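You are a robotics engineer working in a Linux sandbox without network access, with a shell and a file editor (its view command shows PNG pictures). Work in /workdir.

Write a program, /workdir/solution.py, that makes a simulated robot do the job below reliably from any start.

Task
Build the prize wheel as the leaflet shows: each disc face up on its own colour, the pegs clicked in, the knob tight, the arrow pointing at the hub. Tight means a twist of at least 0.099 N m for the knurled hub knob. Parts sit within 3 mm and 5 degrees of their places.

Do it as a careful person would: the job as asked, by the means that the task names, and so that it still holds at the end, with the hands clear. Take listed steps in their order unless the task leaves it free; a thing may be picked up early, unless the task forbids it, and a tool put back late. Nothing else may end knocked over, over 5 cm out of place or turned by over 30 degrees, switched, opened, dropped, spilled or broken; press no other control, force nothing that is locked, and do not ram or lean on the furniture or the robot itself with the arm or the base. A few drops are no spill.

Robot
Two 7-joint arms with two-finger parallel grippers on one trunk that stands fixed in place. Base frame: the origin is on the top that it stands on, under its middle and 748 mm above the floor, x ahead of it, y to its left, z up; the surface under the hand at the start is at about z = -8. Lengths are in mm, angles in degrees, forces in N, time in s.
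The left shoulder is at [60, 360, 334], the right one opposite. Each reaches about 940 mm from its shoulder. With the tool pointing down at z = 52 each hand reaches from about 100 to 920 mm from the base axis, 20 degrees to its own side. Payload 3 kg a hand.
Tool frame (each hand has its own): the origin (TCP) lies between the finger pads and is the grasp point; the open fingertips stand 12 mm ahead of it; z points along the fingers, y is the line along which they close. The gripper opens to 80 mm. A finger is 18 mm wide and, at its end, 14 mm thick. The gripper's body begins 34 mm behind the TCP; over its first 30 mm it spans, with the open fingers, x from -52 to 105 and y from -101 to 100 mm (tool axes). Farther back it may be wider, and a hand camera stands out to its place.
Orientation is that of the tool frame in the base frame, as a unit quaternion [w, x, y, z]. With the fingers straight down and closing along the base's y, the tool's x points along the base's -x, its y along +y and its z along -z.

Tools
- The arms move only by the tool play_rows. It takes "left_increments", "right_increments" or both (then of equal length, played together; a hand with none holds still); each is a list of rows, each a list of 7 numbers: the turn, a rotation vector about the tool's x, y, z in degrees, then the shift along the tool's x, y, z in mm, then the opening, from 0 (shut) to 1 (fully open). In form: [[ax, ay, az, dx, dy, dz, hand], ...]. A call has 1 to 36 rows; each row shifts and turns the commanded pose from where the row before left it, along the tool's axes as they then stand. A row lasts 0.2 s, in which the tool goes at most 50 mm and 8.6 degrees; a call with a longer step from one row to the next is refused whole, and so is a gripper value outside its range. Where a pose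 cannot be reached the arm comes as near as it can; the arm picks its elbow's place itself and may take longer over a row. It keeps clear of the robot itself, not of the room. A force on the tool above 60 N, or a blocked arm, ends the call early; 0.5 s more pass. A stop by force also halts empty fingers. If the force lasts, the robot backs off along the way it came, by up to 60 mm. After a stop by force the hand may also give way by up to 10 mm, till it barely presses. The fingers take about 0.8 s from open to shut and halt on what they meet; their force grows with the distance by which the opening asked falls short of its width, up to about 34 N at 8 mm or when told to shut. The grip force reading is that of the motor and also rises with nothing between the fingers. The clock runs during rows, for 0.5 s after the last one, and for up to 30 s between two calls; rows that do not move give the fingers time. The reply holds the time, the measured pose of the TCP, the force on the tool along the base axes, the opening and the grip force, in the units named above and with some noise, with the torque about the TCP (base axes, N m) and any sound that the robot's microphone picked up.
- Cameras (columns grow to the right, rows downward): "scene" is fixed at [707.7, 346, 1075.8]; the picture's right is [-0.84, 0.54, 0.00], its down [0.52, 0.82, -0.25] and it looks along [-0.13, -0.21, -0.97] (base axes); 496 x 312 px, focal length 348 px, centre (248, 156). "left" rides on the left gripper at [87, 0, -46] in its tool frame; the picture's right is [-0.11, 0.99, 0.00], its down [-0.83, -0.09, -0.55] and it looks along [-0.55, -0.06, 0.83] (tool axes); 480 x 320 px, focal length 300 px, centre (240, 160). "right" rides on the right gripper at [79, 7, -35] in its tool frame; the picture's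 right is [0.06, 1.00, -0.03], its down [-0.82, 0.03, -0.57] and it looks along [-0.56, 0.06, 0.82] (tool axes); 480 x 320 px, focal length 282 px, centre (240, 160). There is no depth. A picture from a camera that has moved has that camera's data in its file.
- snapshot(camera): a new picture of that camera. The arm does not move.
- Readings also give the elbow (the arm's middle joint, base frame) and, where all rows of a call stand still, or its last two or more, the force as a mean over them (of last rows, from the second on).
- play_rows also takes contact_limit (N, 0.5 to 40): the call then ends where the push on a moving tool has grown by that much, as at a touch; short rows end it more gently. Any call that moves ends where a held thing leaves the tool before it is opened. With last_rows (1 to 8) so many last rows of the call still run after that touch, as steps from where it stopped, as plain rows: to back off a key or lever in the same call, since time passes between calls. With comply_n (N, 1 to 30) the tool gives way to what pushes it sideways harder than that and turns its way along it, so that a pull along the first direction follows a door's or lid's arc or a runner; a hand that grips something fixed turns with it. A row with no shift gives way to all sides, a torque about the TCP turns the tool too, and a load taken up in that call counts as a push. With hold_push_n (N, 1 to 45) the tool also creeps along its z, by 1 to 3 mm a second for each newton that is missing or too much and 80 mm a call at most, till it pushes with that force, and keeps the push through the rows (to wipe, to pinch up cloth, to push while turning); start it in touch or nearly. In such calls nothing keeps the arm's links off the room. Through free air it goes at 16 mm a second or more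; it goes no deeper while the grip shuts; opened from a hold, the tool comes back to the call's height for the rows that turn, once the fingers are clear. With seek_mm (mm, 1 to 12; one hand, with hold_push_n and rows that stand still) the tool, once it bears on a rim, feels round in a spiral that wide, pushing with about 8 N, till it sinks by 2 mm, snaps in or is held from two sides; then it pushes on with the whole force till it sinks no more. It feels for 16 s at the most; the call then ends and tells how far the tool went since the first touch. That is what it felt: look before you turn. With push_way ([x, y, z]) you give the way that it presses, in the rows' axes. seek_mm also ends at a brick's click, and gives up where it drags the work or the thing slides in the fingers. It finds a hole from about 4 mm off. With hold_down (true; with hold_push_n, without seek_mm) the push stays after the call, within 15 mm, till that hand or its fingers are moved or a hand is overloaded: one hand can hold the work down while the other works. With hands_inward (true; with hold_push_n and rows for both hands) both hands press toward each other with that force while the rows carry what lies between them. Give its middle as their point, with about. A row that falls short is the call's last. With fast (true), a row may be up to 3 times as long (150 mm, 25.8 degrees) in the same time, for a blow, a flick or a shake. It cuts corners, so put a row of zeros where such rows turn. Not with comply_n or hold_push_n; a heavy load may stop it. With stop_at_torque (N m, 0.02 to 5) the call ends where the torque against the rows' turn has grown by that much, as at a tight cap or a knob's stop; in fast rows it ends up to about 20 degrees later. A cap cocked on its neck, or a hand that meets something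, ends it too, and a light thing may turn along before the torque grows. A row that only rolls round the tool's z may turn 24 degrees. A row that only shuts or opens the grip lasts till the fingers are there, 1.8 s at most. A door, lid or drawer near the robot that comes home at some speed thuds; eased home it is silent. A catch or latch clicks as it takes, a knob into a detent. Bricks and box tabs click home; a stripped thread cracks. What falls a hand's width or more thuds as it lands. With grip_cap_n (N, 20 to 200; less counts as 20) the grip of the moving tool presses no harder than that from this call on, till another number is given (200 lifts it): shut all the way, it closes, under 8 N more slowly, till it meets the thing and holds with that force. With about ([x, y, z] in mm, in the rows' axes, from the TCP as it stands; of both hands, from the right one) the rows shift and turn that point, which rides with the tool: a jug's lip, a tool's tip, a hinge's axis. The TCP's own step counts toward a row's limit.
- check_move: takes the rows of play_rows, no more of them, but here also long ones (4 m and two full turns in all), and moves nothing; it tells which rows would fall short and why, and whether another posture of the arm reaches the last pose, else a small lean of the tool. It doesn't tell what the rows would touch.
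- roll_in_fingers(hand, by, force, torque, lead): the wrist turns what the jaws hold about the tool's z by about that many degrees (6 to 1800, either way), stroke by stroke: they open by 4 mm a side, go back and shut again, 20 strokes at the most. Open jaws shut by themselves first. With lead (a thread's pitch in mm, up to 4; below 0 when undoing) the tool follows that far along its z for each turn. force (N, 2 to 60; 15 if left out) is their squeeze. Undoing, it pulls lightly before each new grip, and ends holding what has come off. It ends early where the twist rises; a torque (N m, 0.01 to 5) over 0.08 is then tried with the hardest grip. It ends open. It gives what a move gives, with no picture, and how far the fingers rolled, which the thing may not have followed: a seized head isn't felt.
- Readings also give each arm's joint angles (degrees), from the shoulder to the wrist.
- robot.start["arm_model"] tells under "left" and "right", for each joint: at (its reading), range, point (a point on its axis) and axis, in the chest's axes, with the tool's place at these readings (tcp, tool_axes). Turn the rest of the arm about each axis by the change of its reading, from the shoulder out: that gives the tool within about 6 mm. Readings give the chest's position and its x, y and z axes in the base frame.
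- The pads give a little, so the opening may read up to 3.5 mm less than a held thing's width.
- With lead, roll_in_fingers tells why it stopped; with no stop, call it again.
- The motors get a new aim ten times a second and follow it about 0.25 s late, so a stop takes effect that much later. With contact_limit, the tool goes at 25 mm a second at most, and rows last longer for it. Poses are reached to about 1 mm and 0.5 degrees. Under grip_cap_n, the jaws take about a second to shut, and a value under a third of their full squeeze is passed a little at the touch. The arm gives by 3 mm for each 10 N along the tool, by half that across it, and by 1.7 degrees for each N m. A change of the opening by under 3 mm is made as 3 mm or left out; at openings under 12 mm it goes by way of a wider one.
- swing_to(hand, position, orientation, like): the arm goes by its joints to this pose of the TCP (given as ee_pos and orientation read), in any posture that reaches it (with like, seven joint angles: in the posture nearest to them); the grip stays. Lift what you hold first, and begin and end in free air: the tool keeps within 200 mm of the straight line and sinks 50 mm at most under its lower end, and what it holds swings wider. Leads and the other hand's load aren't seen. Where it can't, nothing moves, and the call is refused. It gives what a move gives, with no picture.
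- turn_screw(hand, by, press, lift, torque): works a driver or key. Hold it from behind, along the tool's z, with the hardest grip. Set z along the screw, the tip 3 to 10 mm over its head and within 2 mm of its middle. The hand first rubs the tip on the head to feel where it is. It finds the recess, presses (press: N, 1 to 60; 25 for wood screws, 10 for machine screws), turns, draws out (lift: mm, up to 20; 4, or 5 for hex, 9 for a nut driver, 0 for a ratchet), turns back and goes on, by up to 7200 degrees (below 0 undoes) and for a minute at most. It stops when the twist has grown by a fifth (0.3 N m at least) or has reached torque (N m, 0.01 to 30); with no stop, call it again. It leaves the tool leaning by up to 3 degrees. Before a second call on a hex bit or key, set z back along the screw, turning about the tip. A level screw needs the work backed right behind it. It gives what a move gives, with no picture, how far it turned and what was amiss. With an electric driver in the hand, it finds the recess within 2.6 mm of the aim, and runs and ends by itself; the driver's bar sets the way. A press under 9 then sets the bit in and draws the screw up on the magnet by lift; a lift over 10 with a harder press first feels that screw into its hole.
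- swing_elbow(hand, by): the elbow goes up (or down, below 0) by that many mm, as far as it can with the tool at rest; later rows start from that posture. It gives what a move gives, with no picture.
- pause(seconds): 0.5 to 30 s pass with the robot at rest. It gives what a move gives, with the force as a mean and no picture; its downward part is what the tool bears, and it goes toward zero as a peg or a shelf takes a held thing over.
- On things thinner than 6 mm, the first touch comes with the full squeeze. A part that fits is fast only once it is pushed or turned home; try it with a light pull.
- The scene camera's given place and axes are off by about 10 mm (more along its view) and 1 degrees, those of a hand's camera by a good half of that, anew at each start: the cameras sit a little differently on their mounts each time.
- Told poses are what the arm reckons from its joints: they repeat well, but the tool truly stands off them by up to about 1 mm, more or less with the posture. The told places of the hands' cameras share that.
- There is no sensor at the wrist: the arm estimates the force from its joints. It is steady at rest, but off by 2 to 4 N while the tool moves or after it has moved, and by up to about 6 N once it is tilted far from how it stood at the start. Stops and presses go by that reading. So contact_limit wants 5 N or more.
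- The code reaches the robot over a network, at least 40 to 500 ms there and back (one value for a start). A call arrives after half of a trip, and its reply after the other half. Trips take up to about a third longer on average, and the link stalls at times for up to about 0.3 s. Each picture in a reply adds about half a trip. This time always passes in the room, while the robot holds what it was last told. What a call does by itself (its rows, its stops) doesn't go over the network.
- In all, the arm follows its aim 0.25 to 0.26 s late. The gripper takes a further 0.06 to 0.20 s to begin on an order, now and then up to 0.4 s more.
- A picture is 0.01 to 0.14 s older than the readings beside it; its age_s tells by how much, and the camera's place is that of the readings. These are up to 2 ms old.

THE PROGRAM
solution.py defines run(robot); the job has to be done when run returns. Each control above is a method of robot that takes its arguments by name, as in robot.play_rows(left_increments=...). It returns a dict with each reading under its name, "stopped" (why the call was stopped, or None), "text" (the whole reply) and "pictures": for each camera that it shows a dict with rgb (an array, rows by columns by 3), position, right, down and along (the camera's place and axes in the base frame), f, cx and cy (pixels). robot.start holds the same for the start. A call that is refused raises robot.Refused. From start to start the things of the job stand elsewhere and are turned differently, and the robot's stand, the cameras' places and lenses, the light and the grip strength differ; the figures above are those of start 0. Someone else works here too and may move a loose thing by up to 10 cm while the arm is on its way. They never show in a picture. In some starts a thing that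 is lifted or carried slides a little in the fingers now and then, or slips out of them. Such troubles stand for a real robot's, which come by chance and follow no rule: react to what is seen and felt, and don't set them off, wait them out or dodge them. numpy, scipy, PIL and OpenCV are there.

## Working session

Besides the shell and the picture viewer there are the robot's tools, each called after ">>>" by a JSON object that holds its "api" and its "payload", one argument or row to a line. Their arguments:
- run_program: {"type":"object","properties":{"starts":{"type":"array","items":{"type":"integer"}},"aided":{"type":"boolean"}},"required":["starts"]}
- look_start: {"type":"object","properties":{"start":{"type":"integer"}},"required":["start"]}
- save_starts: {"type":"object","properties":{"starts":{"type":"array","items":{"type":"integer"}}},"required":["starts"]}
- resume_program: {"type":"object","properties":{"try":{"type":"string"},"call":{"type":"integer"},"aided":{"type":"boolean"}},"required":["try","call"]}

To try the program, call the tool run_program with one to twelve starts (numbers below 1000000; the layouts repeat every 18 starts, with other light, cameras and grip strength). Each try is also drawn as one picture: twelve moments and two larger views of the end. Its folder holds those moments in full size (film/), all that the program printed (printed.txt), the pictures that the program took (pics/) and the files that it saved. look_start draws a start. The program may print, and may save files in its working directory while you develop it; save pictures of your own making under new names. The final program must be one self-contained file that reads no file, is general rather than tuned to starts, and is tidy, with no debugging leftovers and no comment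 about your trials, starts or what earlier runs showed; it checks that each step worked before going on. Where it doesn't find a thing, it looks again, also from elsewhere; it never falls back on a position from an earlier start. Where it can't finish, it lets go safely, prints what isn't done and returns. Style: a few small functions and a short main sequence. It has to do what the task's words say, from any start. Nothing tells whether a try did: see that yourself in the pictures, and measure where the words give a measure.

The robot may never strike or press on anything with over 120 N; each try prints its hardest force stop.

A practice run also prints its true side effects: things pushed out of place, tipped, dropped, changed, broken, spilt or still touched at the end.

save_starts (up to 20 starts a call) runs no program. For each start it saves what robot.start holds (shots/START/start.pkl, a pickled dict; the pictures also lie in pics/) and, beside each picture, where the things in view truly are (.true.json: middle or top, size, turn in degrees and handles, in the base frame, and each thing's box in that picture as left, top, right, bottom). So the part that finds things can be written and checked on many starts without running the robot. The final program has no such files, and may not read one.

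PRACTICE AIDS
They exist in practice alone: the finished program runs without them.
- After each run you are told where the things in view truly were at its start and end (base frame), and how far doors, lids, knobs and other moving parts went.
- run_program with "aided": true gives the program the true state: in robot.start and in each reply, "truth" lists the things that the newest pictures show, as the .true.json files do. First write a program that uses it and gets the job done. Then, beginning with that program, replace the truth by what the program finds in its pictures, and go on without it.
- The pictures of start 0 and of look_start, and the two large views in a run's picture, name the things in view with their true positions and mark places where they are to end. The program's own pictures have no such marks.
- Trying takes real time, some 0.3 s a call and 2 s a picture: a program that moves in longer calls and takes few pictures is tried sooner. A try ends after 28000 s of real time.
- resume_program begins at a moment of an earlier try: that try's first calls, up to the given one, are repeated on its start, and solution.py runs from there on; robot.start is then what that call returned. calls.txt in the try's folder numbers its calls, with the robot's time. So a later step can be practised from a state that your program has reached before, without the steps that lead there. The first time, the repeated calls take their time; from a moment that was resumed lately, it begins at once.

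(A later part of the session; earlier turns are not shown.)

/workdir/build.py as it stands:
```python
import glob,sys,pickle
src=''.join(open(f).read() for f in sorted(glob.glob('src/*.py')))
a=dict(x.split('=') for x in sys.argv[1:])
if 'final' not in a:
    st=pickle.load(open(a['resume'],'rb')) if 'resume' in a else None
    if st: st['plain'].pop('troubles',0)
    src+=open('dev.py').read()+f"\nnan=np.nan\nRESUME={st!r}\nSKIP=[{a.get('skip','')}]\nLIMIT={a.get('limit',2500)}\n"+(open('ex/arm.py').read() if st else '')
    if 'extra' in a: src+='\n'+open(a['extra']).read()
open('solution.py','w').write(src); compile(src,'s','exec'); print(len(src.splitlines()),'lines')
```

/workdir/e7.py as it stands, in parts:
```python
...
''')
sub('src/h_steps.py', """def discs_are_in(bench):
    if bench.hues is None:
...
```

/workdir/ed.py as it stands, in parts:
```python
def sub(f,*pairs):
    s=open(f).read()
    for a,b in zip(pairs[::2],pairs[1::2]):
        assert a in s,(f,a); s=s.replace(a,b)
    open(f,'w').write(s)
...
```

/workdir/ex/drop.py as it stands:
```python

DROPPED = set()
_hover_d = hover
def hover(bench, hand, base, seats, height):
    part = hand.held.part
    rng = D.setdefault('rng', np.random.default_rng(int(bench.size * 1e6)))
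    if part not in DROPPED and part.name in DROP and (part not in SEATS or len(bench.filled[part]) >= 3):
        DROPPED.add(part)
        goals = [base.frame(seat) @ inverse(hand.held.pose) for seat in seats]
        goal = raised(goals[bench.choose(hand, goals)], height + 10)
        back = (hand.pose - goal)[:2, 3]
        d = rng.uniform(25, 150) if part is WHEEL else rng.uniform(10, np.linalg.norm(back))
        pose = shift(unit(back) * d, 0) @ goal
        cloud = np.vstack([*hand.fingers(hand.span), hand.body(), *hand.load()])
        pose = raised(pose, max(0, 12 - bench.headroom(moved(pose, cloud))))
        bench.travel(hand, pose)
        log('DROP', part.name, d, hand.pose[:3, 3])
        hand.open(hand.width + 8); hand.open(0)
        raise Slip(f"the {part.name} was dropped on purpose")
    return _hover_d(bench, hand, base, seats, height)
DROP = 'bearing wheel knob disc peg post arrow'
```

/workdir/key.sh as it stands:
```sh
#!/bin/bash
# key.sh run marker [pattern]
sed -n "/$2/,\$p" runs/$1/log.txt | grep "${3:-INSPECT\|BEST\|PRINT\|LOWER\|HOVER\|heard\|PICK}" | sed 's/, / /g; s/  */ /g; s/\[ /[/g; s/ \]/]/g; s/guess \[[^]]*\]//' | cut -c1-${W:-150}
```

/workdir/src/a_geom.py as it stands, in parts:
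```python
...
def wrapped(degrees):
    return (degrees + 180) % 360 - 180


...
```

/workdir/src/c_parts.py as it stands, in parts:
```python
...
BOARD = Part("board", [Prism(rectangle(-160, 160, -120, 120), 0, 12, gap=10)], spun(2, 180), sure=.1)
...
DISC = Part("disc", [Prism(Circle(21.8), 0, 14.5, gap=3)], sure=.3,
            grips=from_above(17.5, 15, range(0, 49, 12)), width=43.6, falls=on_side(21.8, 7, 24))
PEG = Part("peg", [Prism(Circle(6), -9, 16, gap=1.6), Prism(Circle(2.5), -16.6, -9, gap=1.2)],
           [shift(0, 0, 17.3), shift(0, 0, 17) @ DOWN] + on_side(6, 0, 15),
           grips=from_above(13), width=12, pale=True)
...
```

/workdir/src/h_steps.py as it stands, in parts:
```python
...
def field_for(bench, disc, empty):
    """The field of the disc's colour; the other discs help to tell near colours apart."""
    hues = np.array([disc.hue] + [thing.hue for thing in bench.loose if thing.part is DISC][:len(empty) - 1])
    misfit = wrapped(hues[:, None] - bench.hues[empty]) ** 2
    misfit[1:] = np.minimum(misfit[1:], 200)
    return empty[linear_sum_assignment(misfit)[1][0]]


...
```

```bash
cd /workdir && cat > e9.py <<'E'
from ed import *
sub('src/h_steps.py',"""    hues = np.array([disc.hue] + [thing.hue for thing in bench.loose if thing.part is DISC][:len(empty) - 1])
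    misfit = wrapped(hues[:, None] - bench.hues[empty]) ** 2
    misfit[1:] = np.minimum(misfit[1:], 200)
""","""    others = sorted((thing for thing in bench.loose if thing.part is DISC), key=lambda thing: -thing.score)
    misfit = np.array([wrapped(thing.hue - bench.hues[empty]) ** 2 for thing in [disc, *others][:len(empty)]])
    misfit[1:] = np.fmin(misfit[1:], 200)
""")
E
./py e9.py; python3 build.py; ./smoke.sh "3 slip=peg,arrow" "10 slip=bearing,wheel,post,disc,knob" 2>&1 | cut -c1-160 | tail -12; python3 build.py limit=2800 extra=ex/drop.py
```

```text
1641 lines
   1 Mishap: the peg slipped out of the fingers
   1 Mishap: the arrow slipped out of the fingers
   1 end 764.8000000000319 calls 585 pics 158
   1 cpu 118 [('wh', 0, 0, 20), ('be', 0, 0, 1), ('kn', 0, 0, 47), ('po', -69, 111, 0), ('di', -2, 60, 20), ('di', -51, -32, 20), ('di', 2, -60, 20), ('di', -53
   1 Mishap: the bearing slipped out of the fingers
   1 Mishap: the wheel slipped out of the fingers
   1 Mishap: the knob slipped out of the fingers
   1 Mishap: the disc slipped out of the fingers
   1 Mishap: the post slipped out of the fingers
   1 end 953.4000000000617 calls 732 pics 210
   1 cpu 304 [('wh', 0, 0, 20), ('be', 0, 0, 1), ('kn', 0, 0, 47), ('po', -93, 93, 0), ('di', 0, -60, 20), ('di', 52, 30, 20), ('di', 0, 60, 20), ('di', 52, -30
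1663 lines
```

```bash
cd /workdir && sed -i "s/^DROP = .*/DROP = 'knob disc peg post arrow'/" ex/drop.py; python3 build.py limit=2800 extra=ex/drop.py
```

```text
1663 lines
```

>>> {"api": "run_program", "payload": {
  "starts": [37,38,40,42,43,45,47,48],
  "aided": true
}}

```text
start 37: the program ran to its end; ended at 1126 s after 258 calls; force stops 0; side effects: none; picture: runs/032_start37/film.png
truly, at the start (base frame, mm): prize wheel stand middle [484.0, 28.0, 31.0], turned 85.0 degrees; nylon bearing middle [636.0, -234.0, 12.0], turned 112.0 degrees; six-colour prize wheel middle [467.0, -273.0, 24.0], turned 39.0 degrees; red prize disc middle [379.0, 351.0, 8.0], turned -119.0 degrees; yellow prize disc middle [510.0, 326.0, 13.0], turned -144.0 degrees; green prize disc middle [411.0, 271.0, 13.0], turned -175.0 degrees; orange prize disc middle [373.0, 459.0, 1.0], turned 58.0 degrees; blue prize disc middle [507.0, 442.0, 13.0], turned -6.0 degrees; purple prize disc middle [486.0, 250.0, 13.0], turned 25.0 degrees; pointer post middle [598.0, -398.0, 43.0], turned -158.0 degrees; arrow pointer middle [616.0, 503.0, 0.0], turned -155.0 degrees; rim peg middle [563.0, 177.0, 0.0], turned 12.0 degrees; rim peg middle [569.0, 262.0, 11.0], turned 135.0 degrees; rim peg middle [620.0, 385.0, 11.0], turned 94.0 degrees; rim peg middle [628.0, 163.0, 0.0], turned -174.0 degrees; rim peg middle [695.0, 243.0, 11.0], turned 114.0 degrees
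truly, at the end (base frame, mm): prize wheel stand middle [489.0, 20.0, 31.0], turned 85.0 degrees; six-colour prize wheel middle [489.0, 21.0, 43.0], turned 99.0 degrees; red prize disc middle [379.0, 351.0, 8.0], turned -119.0 degrees; yellow prize disc middle [510.0, 326.0, 13.0], turned -144.0 degrees; green prize disc middle [411.0, 271.0, 13.0], turned -175.0 degrees; orange prize disc middle [373.0, 459.0, 1.0], turned 58.0 degrees; blue prize disc middle [507.0, 442.0, 13.0], turned -6.0 degrees; purple prize disc middle [486.0, 250.0, 13.0], turned 25.0 degrees; pointer post middle [598.0, -398.0, 43.0], turned -158.0 degrees; arrow pointer middle [616.0, 503.0, 0.0], turned -155.0 degrees; rim peg middle [563.0, 177.0, 0.0], turned 12.0 degrees; rim peg middle [569.0, 262.0, 11.0], turned 135.0 degrees; rim peg middle [620.0, 385.0, 11.0], turned 94.0 degrees; rim peg middle [628.0, 163.0, 0.0], turned -174.0 degrees; rim peg middle [695.0, 243.0, 11.0], turned 114.0 degrees; rim peg middle [669.0, 333.0, 25.0], turned 83.0 degrees
Mishap: the knob is no longer where it was
Mishap: the knob was dropped on purpose
Mishap: the fingers met something beside the knob
Mishap: the fingers met something beside the knob
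Mishap: the knob does not get tight
Mishap: the knob does not get tight
Not done: knob, disc, peg, disc, post, arrow
end 1126.4 calls 258 pics 79

start 38: the program ran to its end; ended at 1358 s after 631 calls; force stops 0; side effects: none; picture: runs/032_start38/film.png
truly, at the start (base frame, mm): prize wheel stand middle [533.0, 2.0, 31.0], turned 97.0 degrees; nylon bearing middle [657.0, -224.0, 12.0], turned -118.0 degrees; six-colour prize wheel middle [514.0, -281.0, 23.0], turned 115.0 degrees; red prize disc middle [351.0, 353.0, 1.0], turned 68.0 degrees; yellow prize disc middle [520.0, 224.0, 13.0], turned 90.0 degrees; green prize disc middle [413.0, 192.0, 13.0], turned -165.0 degrees; orange prize disc middle [355.0, 428.0, 1.0], turned -140.0 degrees; blue prize disc middle [491.0, 304.0, 13.0], turned 126.0 degrees; purple prize disc middle [541.0, 416.0, 13.0], turned 144.0 degrees; pointer post middle [655.0, -391.0, 42.0], turned 1.0 degrees; arrow pointer middle [664.0, 393.0, 12.0], turned -28.0 degrees; rim peg middle [581.0, 220.0, 12.0], turned 170.0 degrees; rim peg middle [639.0, 284.0, 12.0], turned 125.0 degrees; rim peg middle [624.0, 310.0, 24.0], turned 90.0 degrees; rim peg middle [685.0, 229.0, 12.0], turned 47.0 degrees; rim peg middle [681.0, 272.0, 22.0], turned -175.0 degrees
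truly, at the end (base frame, mm): prize wheel stand middle [531.0, 9.0, 31.0], turned 95.0 degrees; six-colour prize wheel middle [531.0, 8.0, 42.0], turned -146.0 degrees; red prize disc middle [478.0, -26.0, 40.0], turned -5.0 degrees; yellow prize disc middle [535.0, -54.0, 40.0], turned -15.0 degrees; green prize disc middle [537.0, 46.0, 45.0], turned -134.0 degrees; orange prize disc middle [583.0, 43.0, 40.0], turned -136.0 degrees; blue prize disc middle [526.0, 78.0, 51.0], turned 49.0 degrees; purple prize disc middle [475.0, 36.0, 40.0], turned -93.0 degrees; pointer post middle [655.0, -391.0, 42.0], turned 1.0 degrees; arrow pointer middle [664.0, 393.0, 12.0], turned -28.0 degrees; rim peg middle [580.0, 219.0, 12.0], turned -146.0 degrees; rim peg middle [640.0, 285.0, 12.0], turned 75.0 degrees; rim peg middle [685.0, 230.0, 12.0], turned 88.0 degrees; rim peg middle [656.0, 328.0, 12.0], turned 135.0 degrees; knurled hub knob middle [531.0, 9.0, 69.0], turned -119.0 degrees; purple station plug middle [474.0, 549.0, -1.0], turned 89.0 degrees
Mishap: the knob was dropped on purpose
Mishap: the knob does not get tight
Mishap: the disc was dropped on purpose
Mishap: the fingers met something beside the disc
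Mishap: no disc is to be seen
Mishap: no disc is to be seen
Mishap: no disc is to be seen
Mishap: no disc is to be seen
Mishap: no disc is to be seen
Not done: disc, peg, disc, post, arrow
end 1357.5 calls 631 pics 208

start 40: the program ran to its end; ended at 2982 s after 1431 calls; force stops 0; side effects: the hand isn't clear of pw peg3; picture: runs/032_start40/film.png
truly, at the start (base frame, mm): prize wheel stand middle [498.0, 37.0, 33.0], turned 79.0 degrees; nylon bearing middle [661.0, -172.0, 13.0], turned 28.0 degrees; six-colour prize wheel middle [469.0, -257.0, 26.0], turned -49.0 degrees; red prize disc middle [337.0, 359.0, 2.0], turned 19.0 degrees; yellow prize disc middle [468.0, 445.0, 15.0], turned 68.0 degrees; green prize disc middle [479.0, 245.0, 15.0], turned 25.0 degrees; orange prize disc middle [335.0, 442.0, 2.0], turned -119.0 degrees; blue prize disc middle [403.0, 294.0, 15.0], turned 72.0 degrees; purple prize disc middle [522.0, 352.0, 15.0], turned -121.0 degrees; pointer post middle [635.0, -345.0, 45.0], turned 84.0 degrees; arrow pointer middle [554.0, 498.0, 1.0], turned -178.0 degrees; rim peg middle [573.0, 256.0, 13.0], turned 67.0 degrees; rim peg middle [618.0, 294.0, 13.0], turned 58.0 degrees; rim peg middle [597.0, 386.0, 13.0], turned 66.0 degrees; rim peg middle [682.0, 242.0, 13.0], turned -126.0 degrees; rim peg middle [695.0, 330.0, 13.0], turned 81.0 degrees
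truly, at the end (base frame, mm): prize wheel stand middle [497.0, 38.0, 33.0], turned 78.0 degrees; six-colour prize wheel middle [497.0, 38.0, 45.0], turned 35.0 degrees; red prize disc middle [552.0, 75.0, 43.0], turned 68.0 degrees; yellow prize disc middle [492.0, 104.0, 43.0], turned 28.0 degrees; green prize disc middle [437.0, 66.0, 43.0], turned 73.0 degrees; orange prize disc middle [443.0, -1.0, 43.0], turned 137.0 degrees; blue prize disc middle [503.0, -28.0, 43.0], turned -74.0 degrees; purple prize disc middle [557.0, 9.0, 43.0], turned -115.0 degrees; pointer post middle [448.0, 32.0, 53.0], turned 59.0 degrees; arrow pointer middle [554.0, 498.0, 1.0], turned -178.0 degrees; rim peg middle [539.0, 126.0, 54.0], turned -99.0 degrees; rim peg middle [442.0, 118.0, 54.0], turned 49.0 degrees; knurled hub knob middle [497.0, 38.0, 74.0], turned -93.0 degrees; green station plug middle [454.0, -403.0, 0.0], turned -90.0 degrees; blue station plug middle [454.0, -438.0, 0.0], turned -90.0 degrees; prize wheel leaflet middle [191.0, 87.0, 127.0], turned 88.0 degrees
Mishap: the knob is no longer where it was
Mishap: the knob was dropped on purpose
Mishap: the disc was dropped on purpose
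Mishap: the peg did not click in
Mishap: the peg was dropped on purpose
Mishap: the peg cannot be taken from above
Mishap: the peg cannot be taken from above
Mishap: the peg cannot be taken from above
Mishap: the fingers met something beside the peg
Mishap: the fingers met something beside the peg
Mishap: the post was dropped on purpose
Mishap: the fingers met something beside the arrow
Mishap: the fingers met something beside the post
end 2981.9 calls 1431 pics 373

start 42: the program ran to its end; ended at 2010 s after 1064 calls; force stops 0; side effects: none; picture: runs/032_start42/film.png
truly, at the start (base frame, mm): prize wheel stand middle [445.0, 131.0, 33.0], turned -95.0 degrees; nylon bearing middle [684.0, 29.0, 3.0], turned -61.0 degrees; six-colour prize wheel middle [515.0, -205.0, 26.0], turned -46.0 degrees; red prize disc middle [334.0, 380.0, 12.0], turned 41.0 degrees; yellow prize disc middle [385.0, 309.0, 16.0], turned 149.0 degrees; green prize disc middle [493.0, 421.0, 16.0], turned 109.0 degrees; orange prize disc middle [336.0, 485.0, 11.0], turned 175.0 degrees; blue prize disc middle [467.0, 308.0, 16.0], turned 2.0 degrees; purple prize disc middle [464.0, 484.0, 16.0], turned -84.0 degrees; pointer post middle [673.0, -270.0, 44.0], turned 100.0 degrees; arrow pointer middle [618.0, 512.0, 14.0], turned -62.0 degrees; rim peg middle [532.0, 312.0, 14.0], turned 150.0 degrees; rim peg middle [564.0, 334.0, 25.0], turned 174.0 degrees; rim peg middle [576.0, 416.0, 14.0], turned -162.0 degrees; rim peg middle [616.0, 294.0, 14.0], turned 139.0 degrees; rim peg middle [613.0, 347.0, 26.0], turned -13.0 degrees
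truly, at the end (base frame, mm): prize wheel stand middle [442.0, 130.0, 33.0], turned -97.0 degrees; six-colour prize wheel middle [442.0, 130.0, 44.0], turned 9.0 degrees; red prize disc middle [502.0, 139.0, 41.0], turned 27.0 degrees; yellow prize disc middle [464.0, 186.0, 41.0], turned -145.0 degrees; green prize disc middle [404.0, 176.0, 41.0], turned 62.0 degrees; orange prize disc middle [383.0, 120.0, 41.0], turned 137.0 degrees; blue prize disc middle [421.0, 73.0, 41.0], turned -111.0 degrees; purple prize disc middle [480.0, 83.0, 41.0], turned -103.0 degrees; pointer post middle [523.0, 27.0, 50.0], turned 38.0 degrees; arrow pointer middle [517.0, 34.0, 78.0], turned -51.0 degrees; rim peg middle [525.0, 98.0, 51.0], turned 152.0 degrees; rim peg middle [511.0, 186.0, 51.0], turned 113.0 degrees; rim peg middle [457.0, 42.0, 51.0], turned 24.0 degrees; rim peg middle [428.0, 217.0, 51.0], turned -98.0 degrees; knurled hub knob middle [442.0, 130.0, 70.0], turned 5.0 degrees; blue station plug middle [496.0, -397.0, 3.0], turned 95.0 degrees
Mishap: the knob was dropped on purpose
Mishap: the disc was dropped on purpose
Mishap: the fingers met something beside the disc
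Mishap: the peg was dropped on purpose
Mishap: the post was dropped on purpose
Mishap: the arrow was dropped on purpose
Mishap: the arrow cannot be taken from above
end 2009.8 calls 1064 pics 237

start 43: the program ran to its end; ended at 1752 s after 248 calls; force stops 0; side effects: none; picture: runs/032_start43/film.png
truly, at the start (base frame, mm): prize wheel stand middle [475.0, 27.0, 36.0], turned 83.0 degrees; nylon bearing middle [654.0, -231.0, 17.0], turned 113.0 degrees; six-colour prize wheel middle [463.0, -303.0, 29.0], turned -30.0 degrees; red prize disc middle [365.0, 312.0, 7.0], turned 111.0 degrees; yellow prize disc middle [582.0, 384.0, 18.0], turned -125.0 degrees; green prize disc middle [469.0, 194.0, 18.0], turned 130.0 degrees; orange prize disc middle [415.0, 434.0, 13.0], turned 149.0 degrees; blue prize disc middle [519.0, 248.0, 18.0], turned -90.0 degrees; purple prize disc middle [513.0, 308.0, 18.0], turned -102.0 degrees; pointer post middle [618.0, -388.0, 47.0], turned -118.0 degrees; arrow pointer middle [728.0, 372.0, 17.0], turned 129.0 degrees; rim peg middle [622.0, 156.0, 5.0], turned 106.0 degrees; rim peg middle [572.0, 226.0, 17.0], turned 153.0 degrees; rim peg middle [657.0, 279.0, 17.0], turned 129.0 degrees; rim peg middle [657.0, 165.0, 10.0], turned -129.0 degrees; rim peg middle [721.0, 257.0, 17.0], turned -161.0 degrees
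truly, at the end (base frame, mm): prize wheel stand middle [477.0, 23.0, 36.0], turned 83.0 degrees; six-colour prize wheel middle [477.0, 23.0, 47.0], turned 21.0 degrees; red prize disc middle [365.0, 312.0, 7.0], turned 111.0 degrees; yellow prize disc middle [582.0, 384.0, 18.0], turned -125.0 degrees; green prize disc middle [469.0, 194.0, 18.0], turned 130.0 degrees; orange prize disc middle [415.0, 434.0, 13.0], turned 149.0 degrees; blue prize disc middle [519.0, 248.0, 18.0], turned -90.0 degrees; purple prize disc middle [513.0, 308.0, 18.0], turned -102.0 degrees; pointer post middle [618.0, -388.0, 47.0], turned -118.0 degrees; arrow pointer middle [728.0, 372.0, 17.0], turned 129.0 degrees; rim peg middle [622.0, 156.0, 5.0], turned 106.0 degrees; rim peg middle [572.0, 226.0, 17.0], turned 153.0 degrees; rim peg middle [657.0, 279.0, 17.0], turned 129.0 degrees; rim peg middle [657.0, 165.0, 10.0], turned -129.0 degrees; rim peg middle [721.0, 257.0, 17.0], turned -161.0 degrees; rim peg middle [714.0, 310.0, 17.0], turned 103.0 degrees
Mishap: the knob was dropped on purpose
Mishap: the fingers met something beside the knob
Mishap: the knob does not get tight
Mishap: the knob does not get tight
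Mishap: the knob does not get tight
Mishap: the knob does not get tight
Not done: knob, disc, peg, disc, post, arrow
end 1751.6 calls 248 pics 66

start 45: the program ran to its end; ended at 1818 s after 976 calls; force stops 0; side effects: pw post was dropped, not set down; picture: runs/032_start45/film.png
truly, at the start (base frame, mm): prize wheel stand middle [525.0, 64.0, 28.0], turned 71.0 degrees; nylon bearing middle [593.0, -188.0, 10.0], turned -74.0 degrees; six-colour prize wheel middle [450.0, -188.0, 21.0], turned -19.0 degrees; red prize disc middle [492.0, 341.0, 11.0], turned -90.0 degrees; yellow prize disc middle [510.0, 451.0, 11.0], turned -11.0 degrees; green prize disc middle [443.0, 246.0, 11.0], turned -21.0 degrees; orange prize disc middle [388.0, 421.0, 11.0], turned 161.0 degrees; blue prize disc middle [427.0, 335.0, 11.0], turned -135.0 degrees; purple prize disc middle [508.0, 247.0, 11.0], turned 9.0 degrees; pointer post middle [541.0, -348.0, 39.0], turned -54.0 degrees; arrow pointer middle [260.0, 348.0, -2.0], turned 42.0 degrees; rim peg middle [605.0, 214.0, -2.0], turned -39.0 degrees; rim peg middle [631.0, 313.0, 10.0], turned 81.0 degrees; rim peg middle [574.0, 395.0, 20.0], turned 169.0 degrees; rim peg middle [703.0, 247.0, -2.0], turned 115.0 degrees; rim peg middle [714.0, 302.0, -2.0], turned 95.0 degrees
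truly, at the end (base frame, mm): prize wheel stand middle [525.0, 64.0, 28.0], turned 71.0 degrees; six-colour prize wheel middle [524.0, 64.0, 39.0], turned 72.0 degrees; red prize disc middle [543.0, 121.0, 37.0], turned -63.0 degrees; yellow prize disc middle [484.0, 108.0, 37.0], turned -29.0 degrees; green prize disc middle [466.0, 51.0, 37.0], turned -9.0 degrees; orange prize disc middle [506.0, 7.0, 37.0], turned 127.0 degrees; blue prize disc middle [565.0, 19.0, 37.0], turned -118.0 degrees; purple prize disc middle [583.0, 77.0, 37.0], turned 169.0 degrees; pointer post middle [523.0, -225.0, 39.0], turned -64.0 degrees; arrow pointer middle [260.0, 348.0, -2.0], turned 42.0 degrees; rim peg middle [486.0, 341.0, 20.0], turned 146.0 degrees; knurled hub knob middle [525.0, 64.0, 65.0], turned -61.0 degrees; blue station plug middle [440.0, -421.0, -2.0], turned -93.0 degrees; red station plug middle [439.0, 545.0, -2.0], turned 120.0 degrees; green station plug middle [442.0, -387.0, -2.0], turned -93.0 degrees; yellow station plug middle [491.0, 573.0, -2.0], turned 87.0 degrees
Mishap: the knob was dropped on purpose
Mishap: the disc is no longer where it was
Mishap: the disc was dropped on purpose
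Mishap: the peg was dropped on purpose
Mishap: the post was dropped on purpose
Mishap: stopped in row 18 (right hand): the arm was blocked; the commanded pose is now the measured one
Mishap: the post did not go home
Mishap: the post did not go home
Mishap: the post is no longer where it was
Mishap: the fingers met something beside the post
Not done: post, arrow
end 1818.4 calls 976 pics 253

start 47: the program ran to its end; ended at 1627 s after 814 calls; force stops 0; side effects: none; picture: runs/032_start47/film.png
truly, at the start (base frame, mm): prize wheel stand middle [522.0, 20.0, 31.0], turned 92.0 degrees; nylon bearing middle [721.0, -185.0, 11.0], turned -76.0 degrees; six-colour prize wheel middle [508.0, -258.0, 23.0], turned -30.0 degrees; red prize disc middle [332.0, 324.0, 0.0], turned -120.0 degrees; yellow prize disc middle [433.0, 231.0, 13.0], turned -135.0 degrees; green prize disc middle [460.0, 421.0, 13.0], turned -151.0 degrees; orange prize disc middle [354.0, 438.0, 11.0], turned -20.0 degrees; blue prize disc middle [503.0, 255.0, 13.0], turned -149.0 degrees; purple prize disc middle [483.0, 343.0, 13.0], turned 180.0 degrees; pointer post middle [680.0, -337.0, 43.0], turned -160.0 degrees; arrow pointer middle [624.0, 539.0, -2.0], turned 10.0 degrees; rim peg middle [536.0, 190.0, -2.0], turned 22.0 degrees; rim peg middle [601.0, 263.0, 11.0], turned 100.0 degrees; rim peg middle [629.0, 356.0, 11.0], turned -3.0 degrees; rim peg middle [685.0, 181.0, -2.0], turned -97.0 degrees; rim peg middle [635.0, 277.0, 22.0], turned -75.0 degrees
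truly, at the end (base frame, mm): prize wheel stand middle [521.0, 19.0, 31.0], turned 92.0 degrees; six-colour prize wheel middle [521.0, 19.0, 43.0], turned -10.0 degrees; red prize disc middle [587.0, 8.0, 41.0], turned -85.0 degrees; yellow prize disc middle [564.0, 70.0, 41.0], turned -115.0 degrees; green prize disc middle [498.0, 82.0, 41.0], turned -117.0 degrees; orange prize disc middle [456.0, 30.0, 41.0], turned -117.0 degrees; blue prize disc middle [478.0, -32.0, 41.0], turned -154.0 degrees; purple prize disc middle [544.0, -43.0, 41.0], turned 154.0 degrees; pointer post middle [415.0, 119.0, 51.0], turned 47.0 degrees; arrow pointer middle [422.0, 112.0, 81.0], turned 137.0 degrees; rim peg middle [613.0, 53.0, 52.0], turned -70.0 degrees; rim peg middle [504.0, -78.0, 52.0], turned -174.0 degrees; rim peg middle [446.0, 82.0, 53.0], turned 95.0 degrees; rim peg middle [538.0, 116.0, 52.0], turned 170.0 degrees; rim peg middle [429.0, -15.0, 52.0], turned -54.0 degrees; rim peg middle [596.0, -44.0, 52.0], turned 57.0 degrees
Mishap: the post is no longer where it was
Mishap: the knob was dropped on purpose
Mishap: the disc is no longer where it was
Mishap: the disc was dropped on purpose
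Mishap: the peg was dropped on purpose
Mishap: the post was dropped on purpose
Mishap: a place is out of reach
end 1626.5 calls 814 pics 201

start 48: the program ran to its end; ended at 458 s after 236 calls; force stops 0; side effects: none; picture: runs/032_start48/film.png
truly, at the start (base frame, mm): prize wheel stand middle [472.0, 20.0, 31.0], turned 74.0 degrees; nylon bearing middle [561.0, -207.0, 13.0], turned 102.0 degrees; six-colour prize wheel middle [426.0, -292.0, 24.0], turned 36.0 degrees; red prize disc middle [352.0, 271.0, 15.0], turned -168.0 degrees; yellow prize disc middle [446.0, 416.0, 15.0], turned 51.0 degrees; green prize disc middle [365.0, 346.0, 15.0], turned -30.0 degrees; orange prize disc middle [370.0, 408.0, 15.0], turned -126.0 degrees; blue prize disc middle [473.0, 323.0, 15.0], turned 81.0 degrees; purple prize disc middle [441.0, 257.0, 15.0], turned 7.0 degrees; pointer post middle [601.0, -328.0, 42.0], turned 28.0 degrees; arrow pointer middle [548.0, 432.0, 13.0], turned 131.0 degrees; rim peg middle [577.0, 172.0, 2.0], turned -25.0 degrees; rim peg middle [512.0, 268.0, 13.0], turned 56.0 degrees; rim peg middle [569.0, 370.0, 13.0], turned 129.0 degrees; rim peg middle [653.0, 152.0, 2.0], turned 145.0 degrees; rim peg middle [618.0, 277.0, 13.0], turned -128.0 degrees
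truly, at the end (base frame, mm): prize wheel stand middle [440.0, 61.0, 31.0], turned 73.0 degrees; six-colour prize wheel middle [440.0, 60.0, 42.0], turned 87.0 degrees; red prize disc middle [352.0, 271.0, 15.0], turned -168.0 degrees; yellow prize disc middle [446.0, 416.0, 15.0], turned 51.0 degrees; green prize disc middle [365.0, 346.0, 15.0], turned -30.0 degrees; orange prize disc middle [370.0, 408.0, 15.0], turned -126.0 degrees; blue prize disc middle [473.0, 323.0, 15.0], turned 81.0 degrees; purple prize disc middle [441.0, 257.0, 15.0], turned 7.0 degrees; pointer post middle [600.0, -328.0, 42.0], turned 28.0 degrees; arrow pointer middle [548.0, 432.0, 13.0], turned 131.0 degrees; rim peg middle [577.0, 172.0, 2.0], turned -25.0 degrees; rim peg middle [512.0, 268.0, 13.0], turned 56.0 degrees; rim peg middle [569.0, 370.0, 13.0], turned 129.0 degrees; rim peg middle [653.0, 152.0, 2.0], turned 145.0 degrees; rim peg middle [618.0, 277.0, 13.0], turned -128.0 degrees; rim peg middle [667.0, 339.0, 2.0], turned 122.0 degrees
Mishap: the spindle is no longer where it was
Mishap: the knob was dropped on purpose
Mishap: the fingers met something beside the knob
Mishap: the fingers met something beside the knob
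Mishap: the fingers met something beside the knob
Mishap: the fingers met something beside the knob
Mishap: a place is out of reach
Not done: knob, disc, peg, disc, post, arrow
end 457.5 calls 236 pics 89
```

```bash
cd /workdir
W=150 ./key.sh 032_start45 "DROP peg" "DROP\|INSPECT.*ERR\|BEST\|PRINT\|LOWER\|TAKE_ST\|heard\|HOVER\|hand_over.feel\|grip.open\|lay_down\|=====" | head -64
```

```text
 560 988.2 DROP peg 23.740507852471225 [450.1 113.5 96.9]
 562 990.1 PRINT Mishap: the peg was dropped on purpose
 563 991.0 ===== pegs_are_in
 567 1000.1 TAKE_STOCK {'disc': [3 1 2 4 5 0] 'peg': [2 1 3]}
 580 1030.5 INSPECT  0.44 -> peg [449.8 113.6 45.9] tilt 0 ERR [-0.2 -0.4 -0.1] true tilt 0 rim pe c 0.33
 580 1030.5 BEST_GRIP [449.8 113.6 58.2] x [-1. -0.3 -0.] open 25 crowd 0.2 z [0. 0. -1.]
 587 1039.9 l grip.open 1 [449.9 114.0 58.1] F [0.1 -1.4 1.2] w 10.3 q [7 144 -7 17 52] 
 590 1043.1 HOVER goal [440.8 91.5 58.2] x [-1. 0.1 -0.] crowd 0.2 held [0.3 0. 12.2] peg [440.5 91.3 69.7] tilt 0 ERR [0.5 -0.7 -0.3] true tilt 1 rim
 594 1047.9 LOWER 4.9 off [0.8 -0.3]
 597 1050.2 l click.move 1 [440.7 91.9 56.7] F [4.0 -2.3 7.0] w 10.3 q [9 143 -11 17 39] {'heard': 'snap'}
 599 1052.9 ===== pegs_are_in
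 603 1057.6 TAKE_STOCK {'disc': [3 1 2 4 5 0] 'peg': [2 1 3 0]}
 607 1064.1 INSPECT  0.34 -> peg [605.3 214.3 -1.9] tilt 90 ERR [0.3 0.3 0.1] true tilt 90 rim pe c 0.35
 607 1064.1 BEST_GRIP [605.5 214.1 5.9] x [-0.9 -0.5 -0.] open 38 crowd 1.5 z [0. 0. -1.]
 614 1073.3 l grip.open 1 [606.1 214.2 5.5] F [-0.2 -0.7 1.0] w 30.5 q [-1 121 1 22 45] 
 617 1083.3 l lay_down.feel_to 19 [620.8 199.6 5.5] F [0.4 -0.1 0.8] w 30.5 q [21 115 -31 28 -68] {'stopped': 'TOUCH'}
 623 1090.9 INSPECT  1.00 -> peg [619.6 203.6 -1.9] tilt 90 ERR [0.6 -0.4 0.1] true tilt 90 rim pe c 0.32
 623 1090.9 BEST_GRIP [622.3 203.9 5.9] x [-1. -0.1 -0.] open 16 crowd 1.8 z [0. 0. -1.]
 630 1100.2 l grip.open 1 [621.7 203.9 5.9] F [1.2 -0.8 0.3] w 9.8 q [5 117 -7 24 26] 
 633 1108.5 l lay_down.feel_to 19 [620.7 199.8 6.0] F [1.6 -0.4 1.1] w 9.8 q [3 117 -5 24 34] {'stopped': 'TOUCH'}
 639 1116.6 INSPECT  1.00 -> peg [619.8 195.7 -1.9] tilt 90 ERR [0.8 -0.3 0.1] true tilt 90 rim pe c 0.30
 639 1116.6 BEST_GRIP [611.9 193.4 5.9] x [-1. -0.3 -0.] open 21 crowd 1.8 z [0. 0. -1.]
 646 1125.2 l grip.open 1 [611.2 193.0 6.0] F [0.9 -0.9 -0.1] w 10.1 q [4 119 -6 23 37] 
 655 1142.5 r hand_over.feel_to 8 [500.3 276.4 120.4] F [-0.6 0.4 -2.0] w 25.0 q [19 90 61 16 -7] 
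 656 1143.5 r grip.open 1 [500.4 276.3 120.4] F [-0.6 0.5 -2.0] w 10.1 q [19 90 61 16 -7] 
 664 1156.3 HOVER goal [591.3 122.2 62.4] x [-0.7 -0.7 -0.] crowd 0.3 held [0.1 0. 16.4] peg [592.5 121.6 69.5] tilt 0 ERR [-0.5 -0.4 -0.5] true tilt 
 668 1161.1 LOWER 5.2 off [0.5 0.1]
 673 1164.9 r click.move 1 [591.1 121.2 60.6] F [1.0 2.4 13.1] w 10.1 q [-9 84 9 46 -4] {'heard': 'snap'}
 676 1168.5 ===== pegs_are_in
 680 1173.8 TAKE_STOCK {'disc': [3 1 2 4 5 0] 'peg': [2 1 3 0 4]}
 685 1183.4 INSPECT  0.29 -> peg [714.5 302. -1.9] tilt 90 ERR [0.5 -0. 0.1] true tilt 90 rim pe c 0.32
 685 1183.4 BEST_GRIP [714.6 301.7 5.9] x [-1. -0.1 -0.] open 36 crowd 1.4 z [0. 0. -1.]
 692 1192.9 l grip.open 1 [714.4 302.4 5.7] F [0.0 -1.4 0.0] w 31.2 q [-1 99 2 34 11] 
 695 1202.2 l lay_down.feel_to 19 [640.3 220.4 5.5] F [0.6 0.5 1.7] w 31.2 q [15 113 -22 28 -62] {'stopped': 'TOUCH'}
 701 1209.7 INSPECT  1.00 -> peg [640.1 223.5 -1.9] tilt 90 ERR [0.1 -0.5 0.1] true tilt 90 rim pe c 0.34
 701 1209.7 BEST_GRIP [631.9 224. 5.9] x [-1. 0.1 -0.] open 21 crowd 1.9 z [0. -0. -1.]
 708 1218.5 l grip.open 1 [631.9 224.0 6.4] F [0.7 -2.2 1.6] w 9.8 q [3 116 -4 25 13] 
 717 1235.0 r hand_over.feel_to 7 [500.3 276.9 118.4] F [0.0 0.2 -2.0] w 25.2 q [18 90 62 17 -8] 
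 718 1236.0 r grip.open 1 [500.4 276.9 118.4] F [-0.3 0.6 -2.0] w 10.1 q [18 90 62 17 -8] 
 726 1248.7 HOVER goal [507.3 149.8 62.2] x [0.2 -1. -0.] crowd 0.3 held [0.1 0. 16.2] peg [507.5 149.6 70.3] tilt 0 ERR [0.5 -0.4 -0.7] true tilt 0 r
 730 1253.6 LOWER 5.6 off [-0.3 -0.]
 736 1258.1 r click.move 1 [506.7 149.8 60.0] F [-2.0 3.2 17.8] w 10.1 q [0 96 0 40 -52] {'heard': 'snap'}
 740 1261.9 ===== pegs_are_in
 744 1267.8 TAKE_STOCK {'disc': [3 1 2 4 5 0] 'peg': [2 1 3 0 4 5]}
 744 1267.8 ===== discs_are_in
 749 1277.4 TAKE_STOCK {'disc': [3 1 2 4 5 0] 'peg': [2 1 3 0 4 5]}
 749 1277.4 ===== post_stands
 766 1305.6 INSPECT  0.28 -> post [540.7 -348.4 4.] tilt 0 ERR [-0.3 -0.4 -0.1] true tilt 0 pointe c 0.29
 766 1305.6 BEST_GRIP [540.7 -348.4 53.1] x [-0.8 -0.6 -0.] open 29 crowd 0.0 z [0. 0. -1.]
 773 1316.1 r grip.open 1 [540.7 -348.4 52.8] F [-2.0 1.9 0.5] w 15.1 q [-20 139 22 20 -50] 
 775 1319.5 DROP post 409.1902470478705 [523. -224.9 114.1]
 777 1321.7 PRINT Mishap: the post was dropped on purpose
 778 1322.6 ===== post_stands
 783 1337.3 PRINT Mishap: stopped in row 18 (right hand): the arm was blocked; the commanded pose is now the measured one
 784 1338.2 ===== post_stands
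 843 1494.9 INSPECT  0.15 -> post [440.7 97.7 9.5] tilt 0 ERR [-82.3 322.7 5.4] true tilt 0 pointe c 0.19
 843 1494.9 BEST_GRIP [440.7 97.7 58.6] x [0. 1. -0.] open 29 crowd 0.4 z [-0. -0. -1.]
 843 1494.9 BEST_GRIP [440.7 97.7 58.6] x [0. 1. -0.] open 29 crowd 0.4 z [-0. -0. -1.]
 850 1507.6 l grip.open 1 [440.5 97.2 58.4] F [1.4 -0.6 0.2] w 10.3 q [-5 144 5 18 -62] 
 851 1508.7 l grasp.move 3 [440.7 97.0 82.1] F [0.7 -0.8 -0.4] w 10.3 q [-5 144 4 21 -61] {'heard': 'pop'}
 853 1511.0 HOVER goal [468.5 182.3 58.9] x [-0.4 0.9 -0.] crowd 0.2 held [-1.2 -0.5 48.9] post [469. 180.4 55.] tilt 0 ERR [-54.2 405.3 50.9] true ti
 857 1516.3 LOWER -6.3 off [0.4 -0.]
 857 1516.3 PRINT Mishap: the post did not go home
 858 1517.3 ===== post_stands
```

```bash
cd /workdir && wc -l src/*.py
```

```text
  168 src/a_geom.py
   47 src/b_kin.py
  176 src/c_parts.py
  252 src/d_vision.py
  183 src/e_hand.py
  207 src/f_bench.py
  192 src/g_skills.py
  315 src/h_steps.py
 1540 total
```

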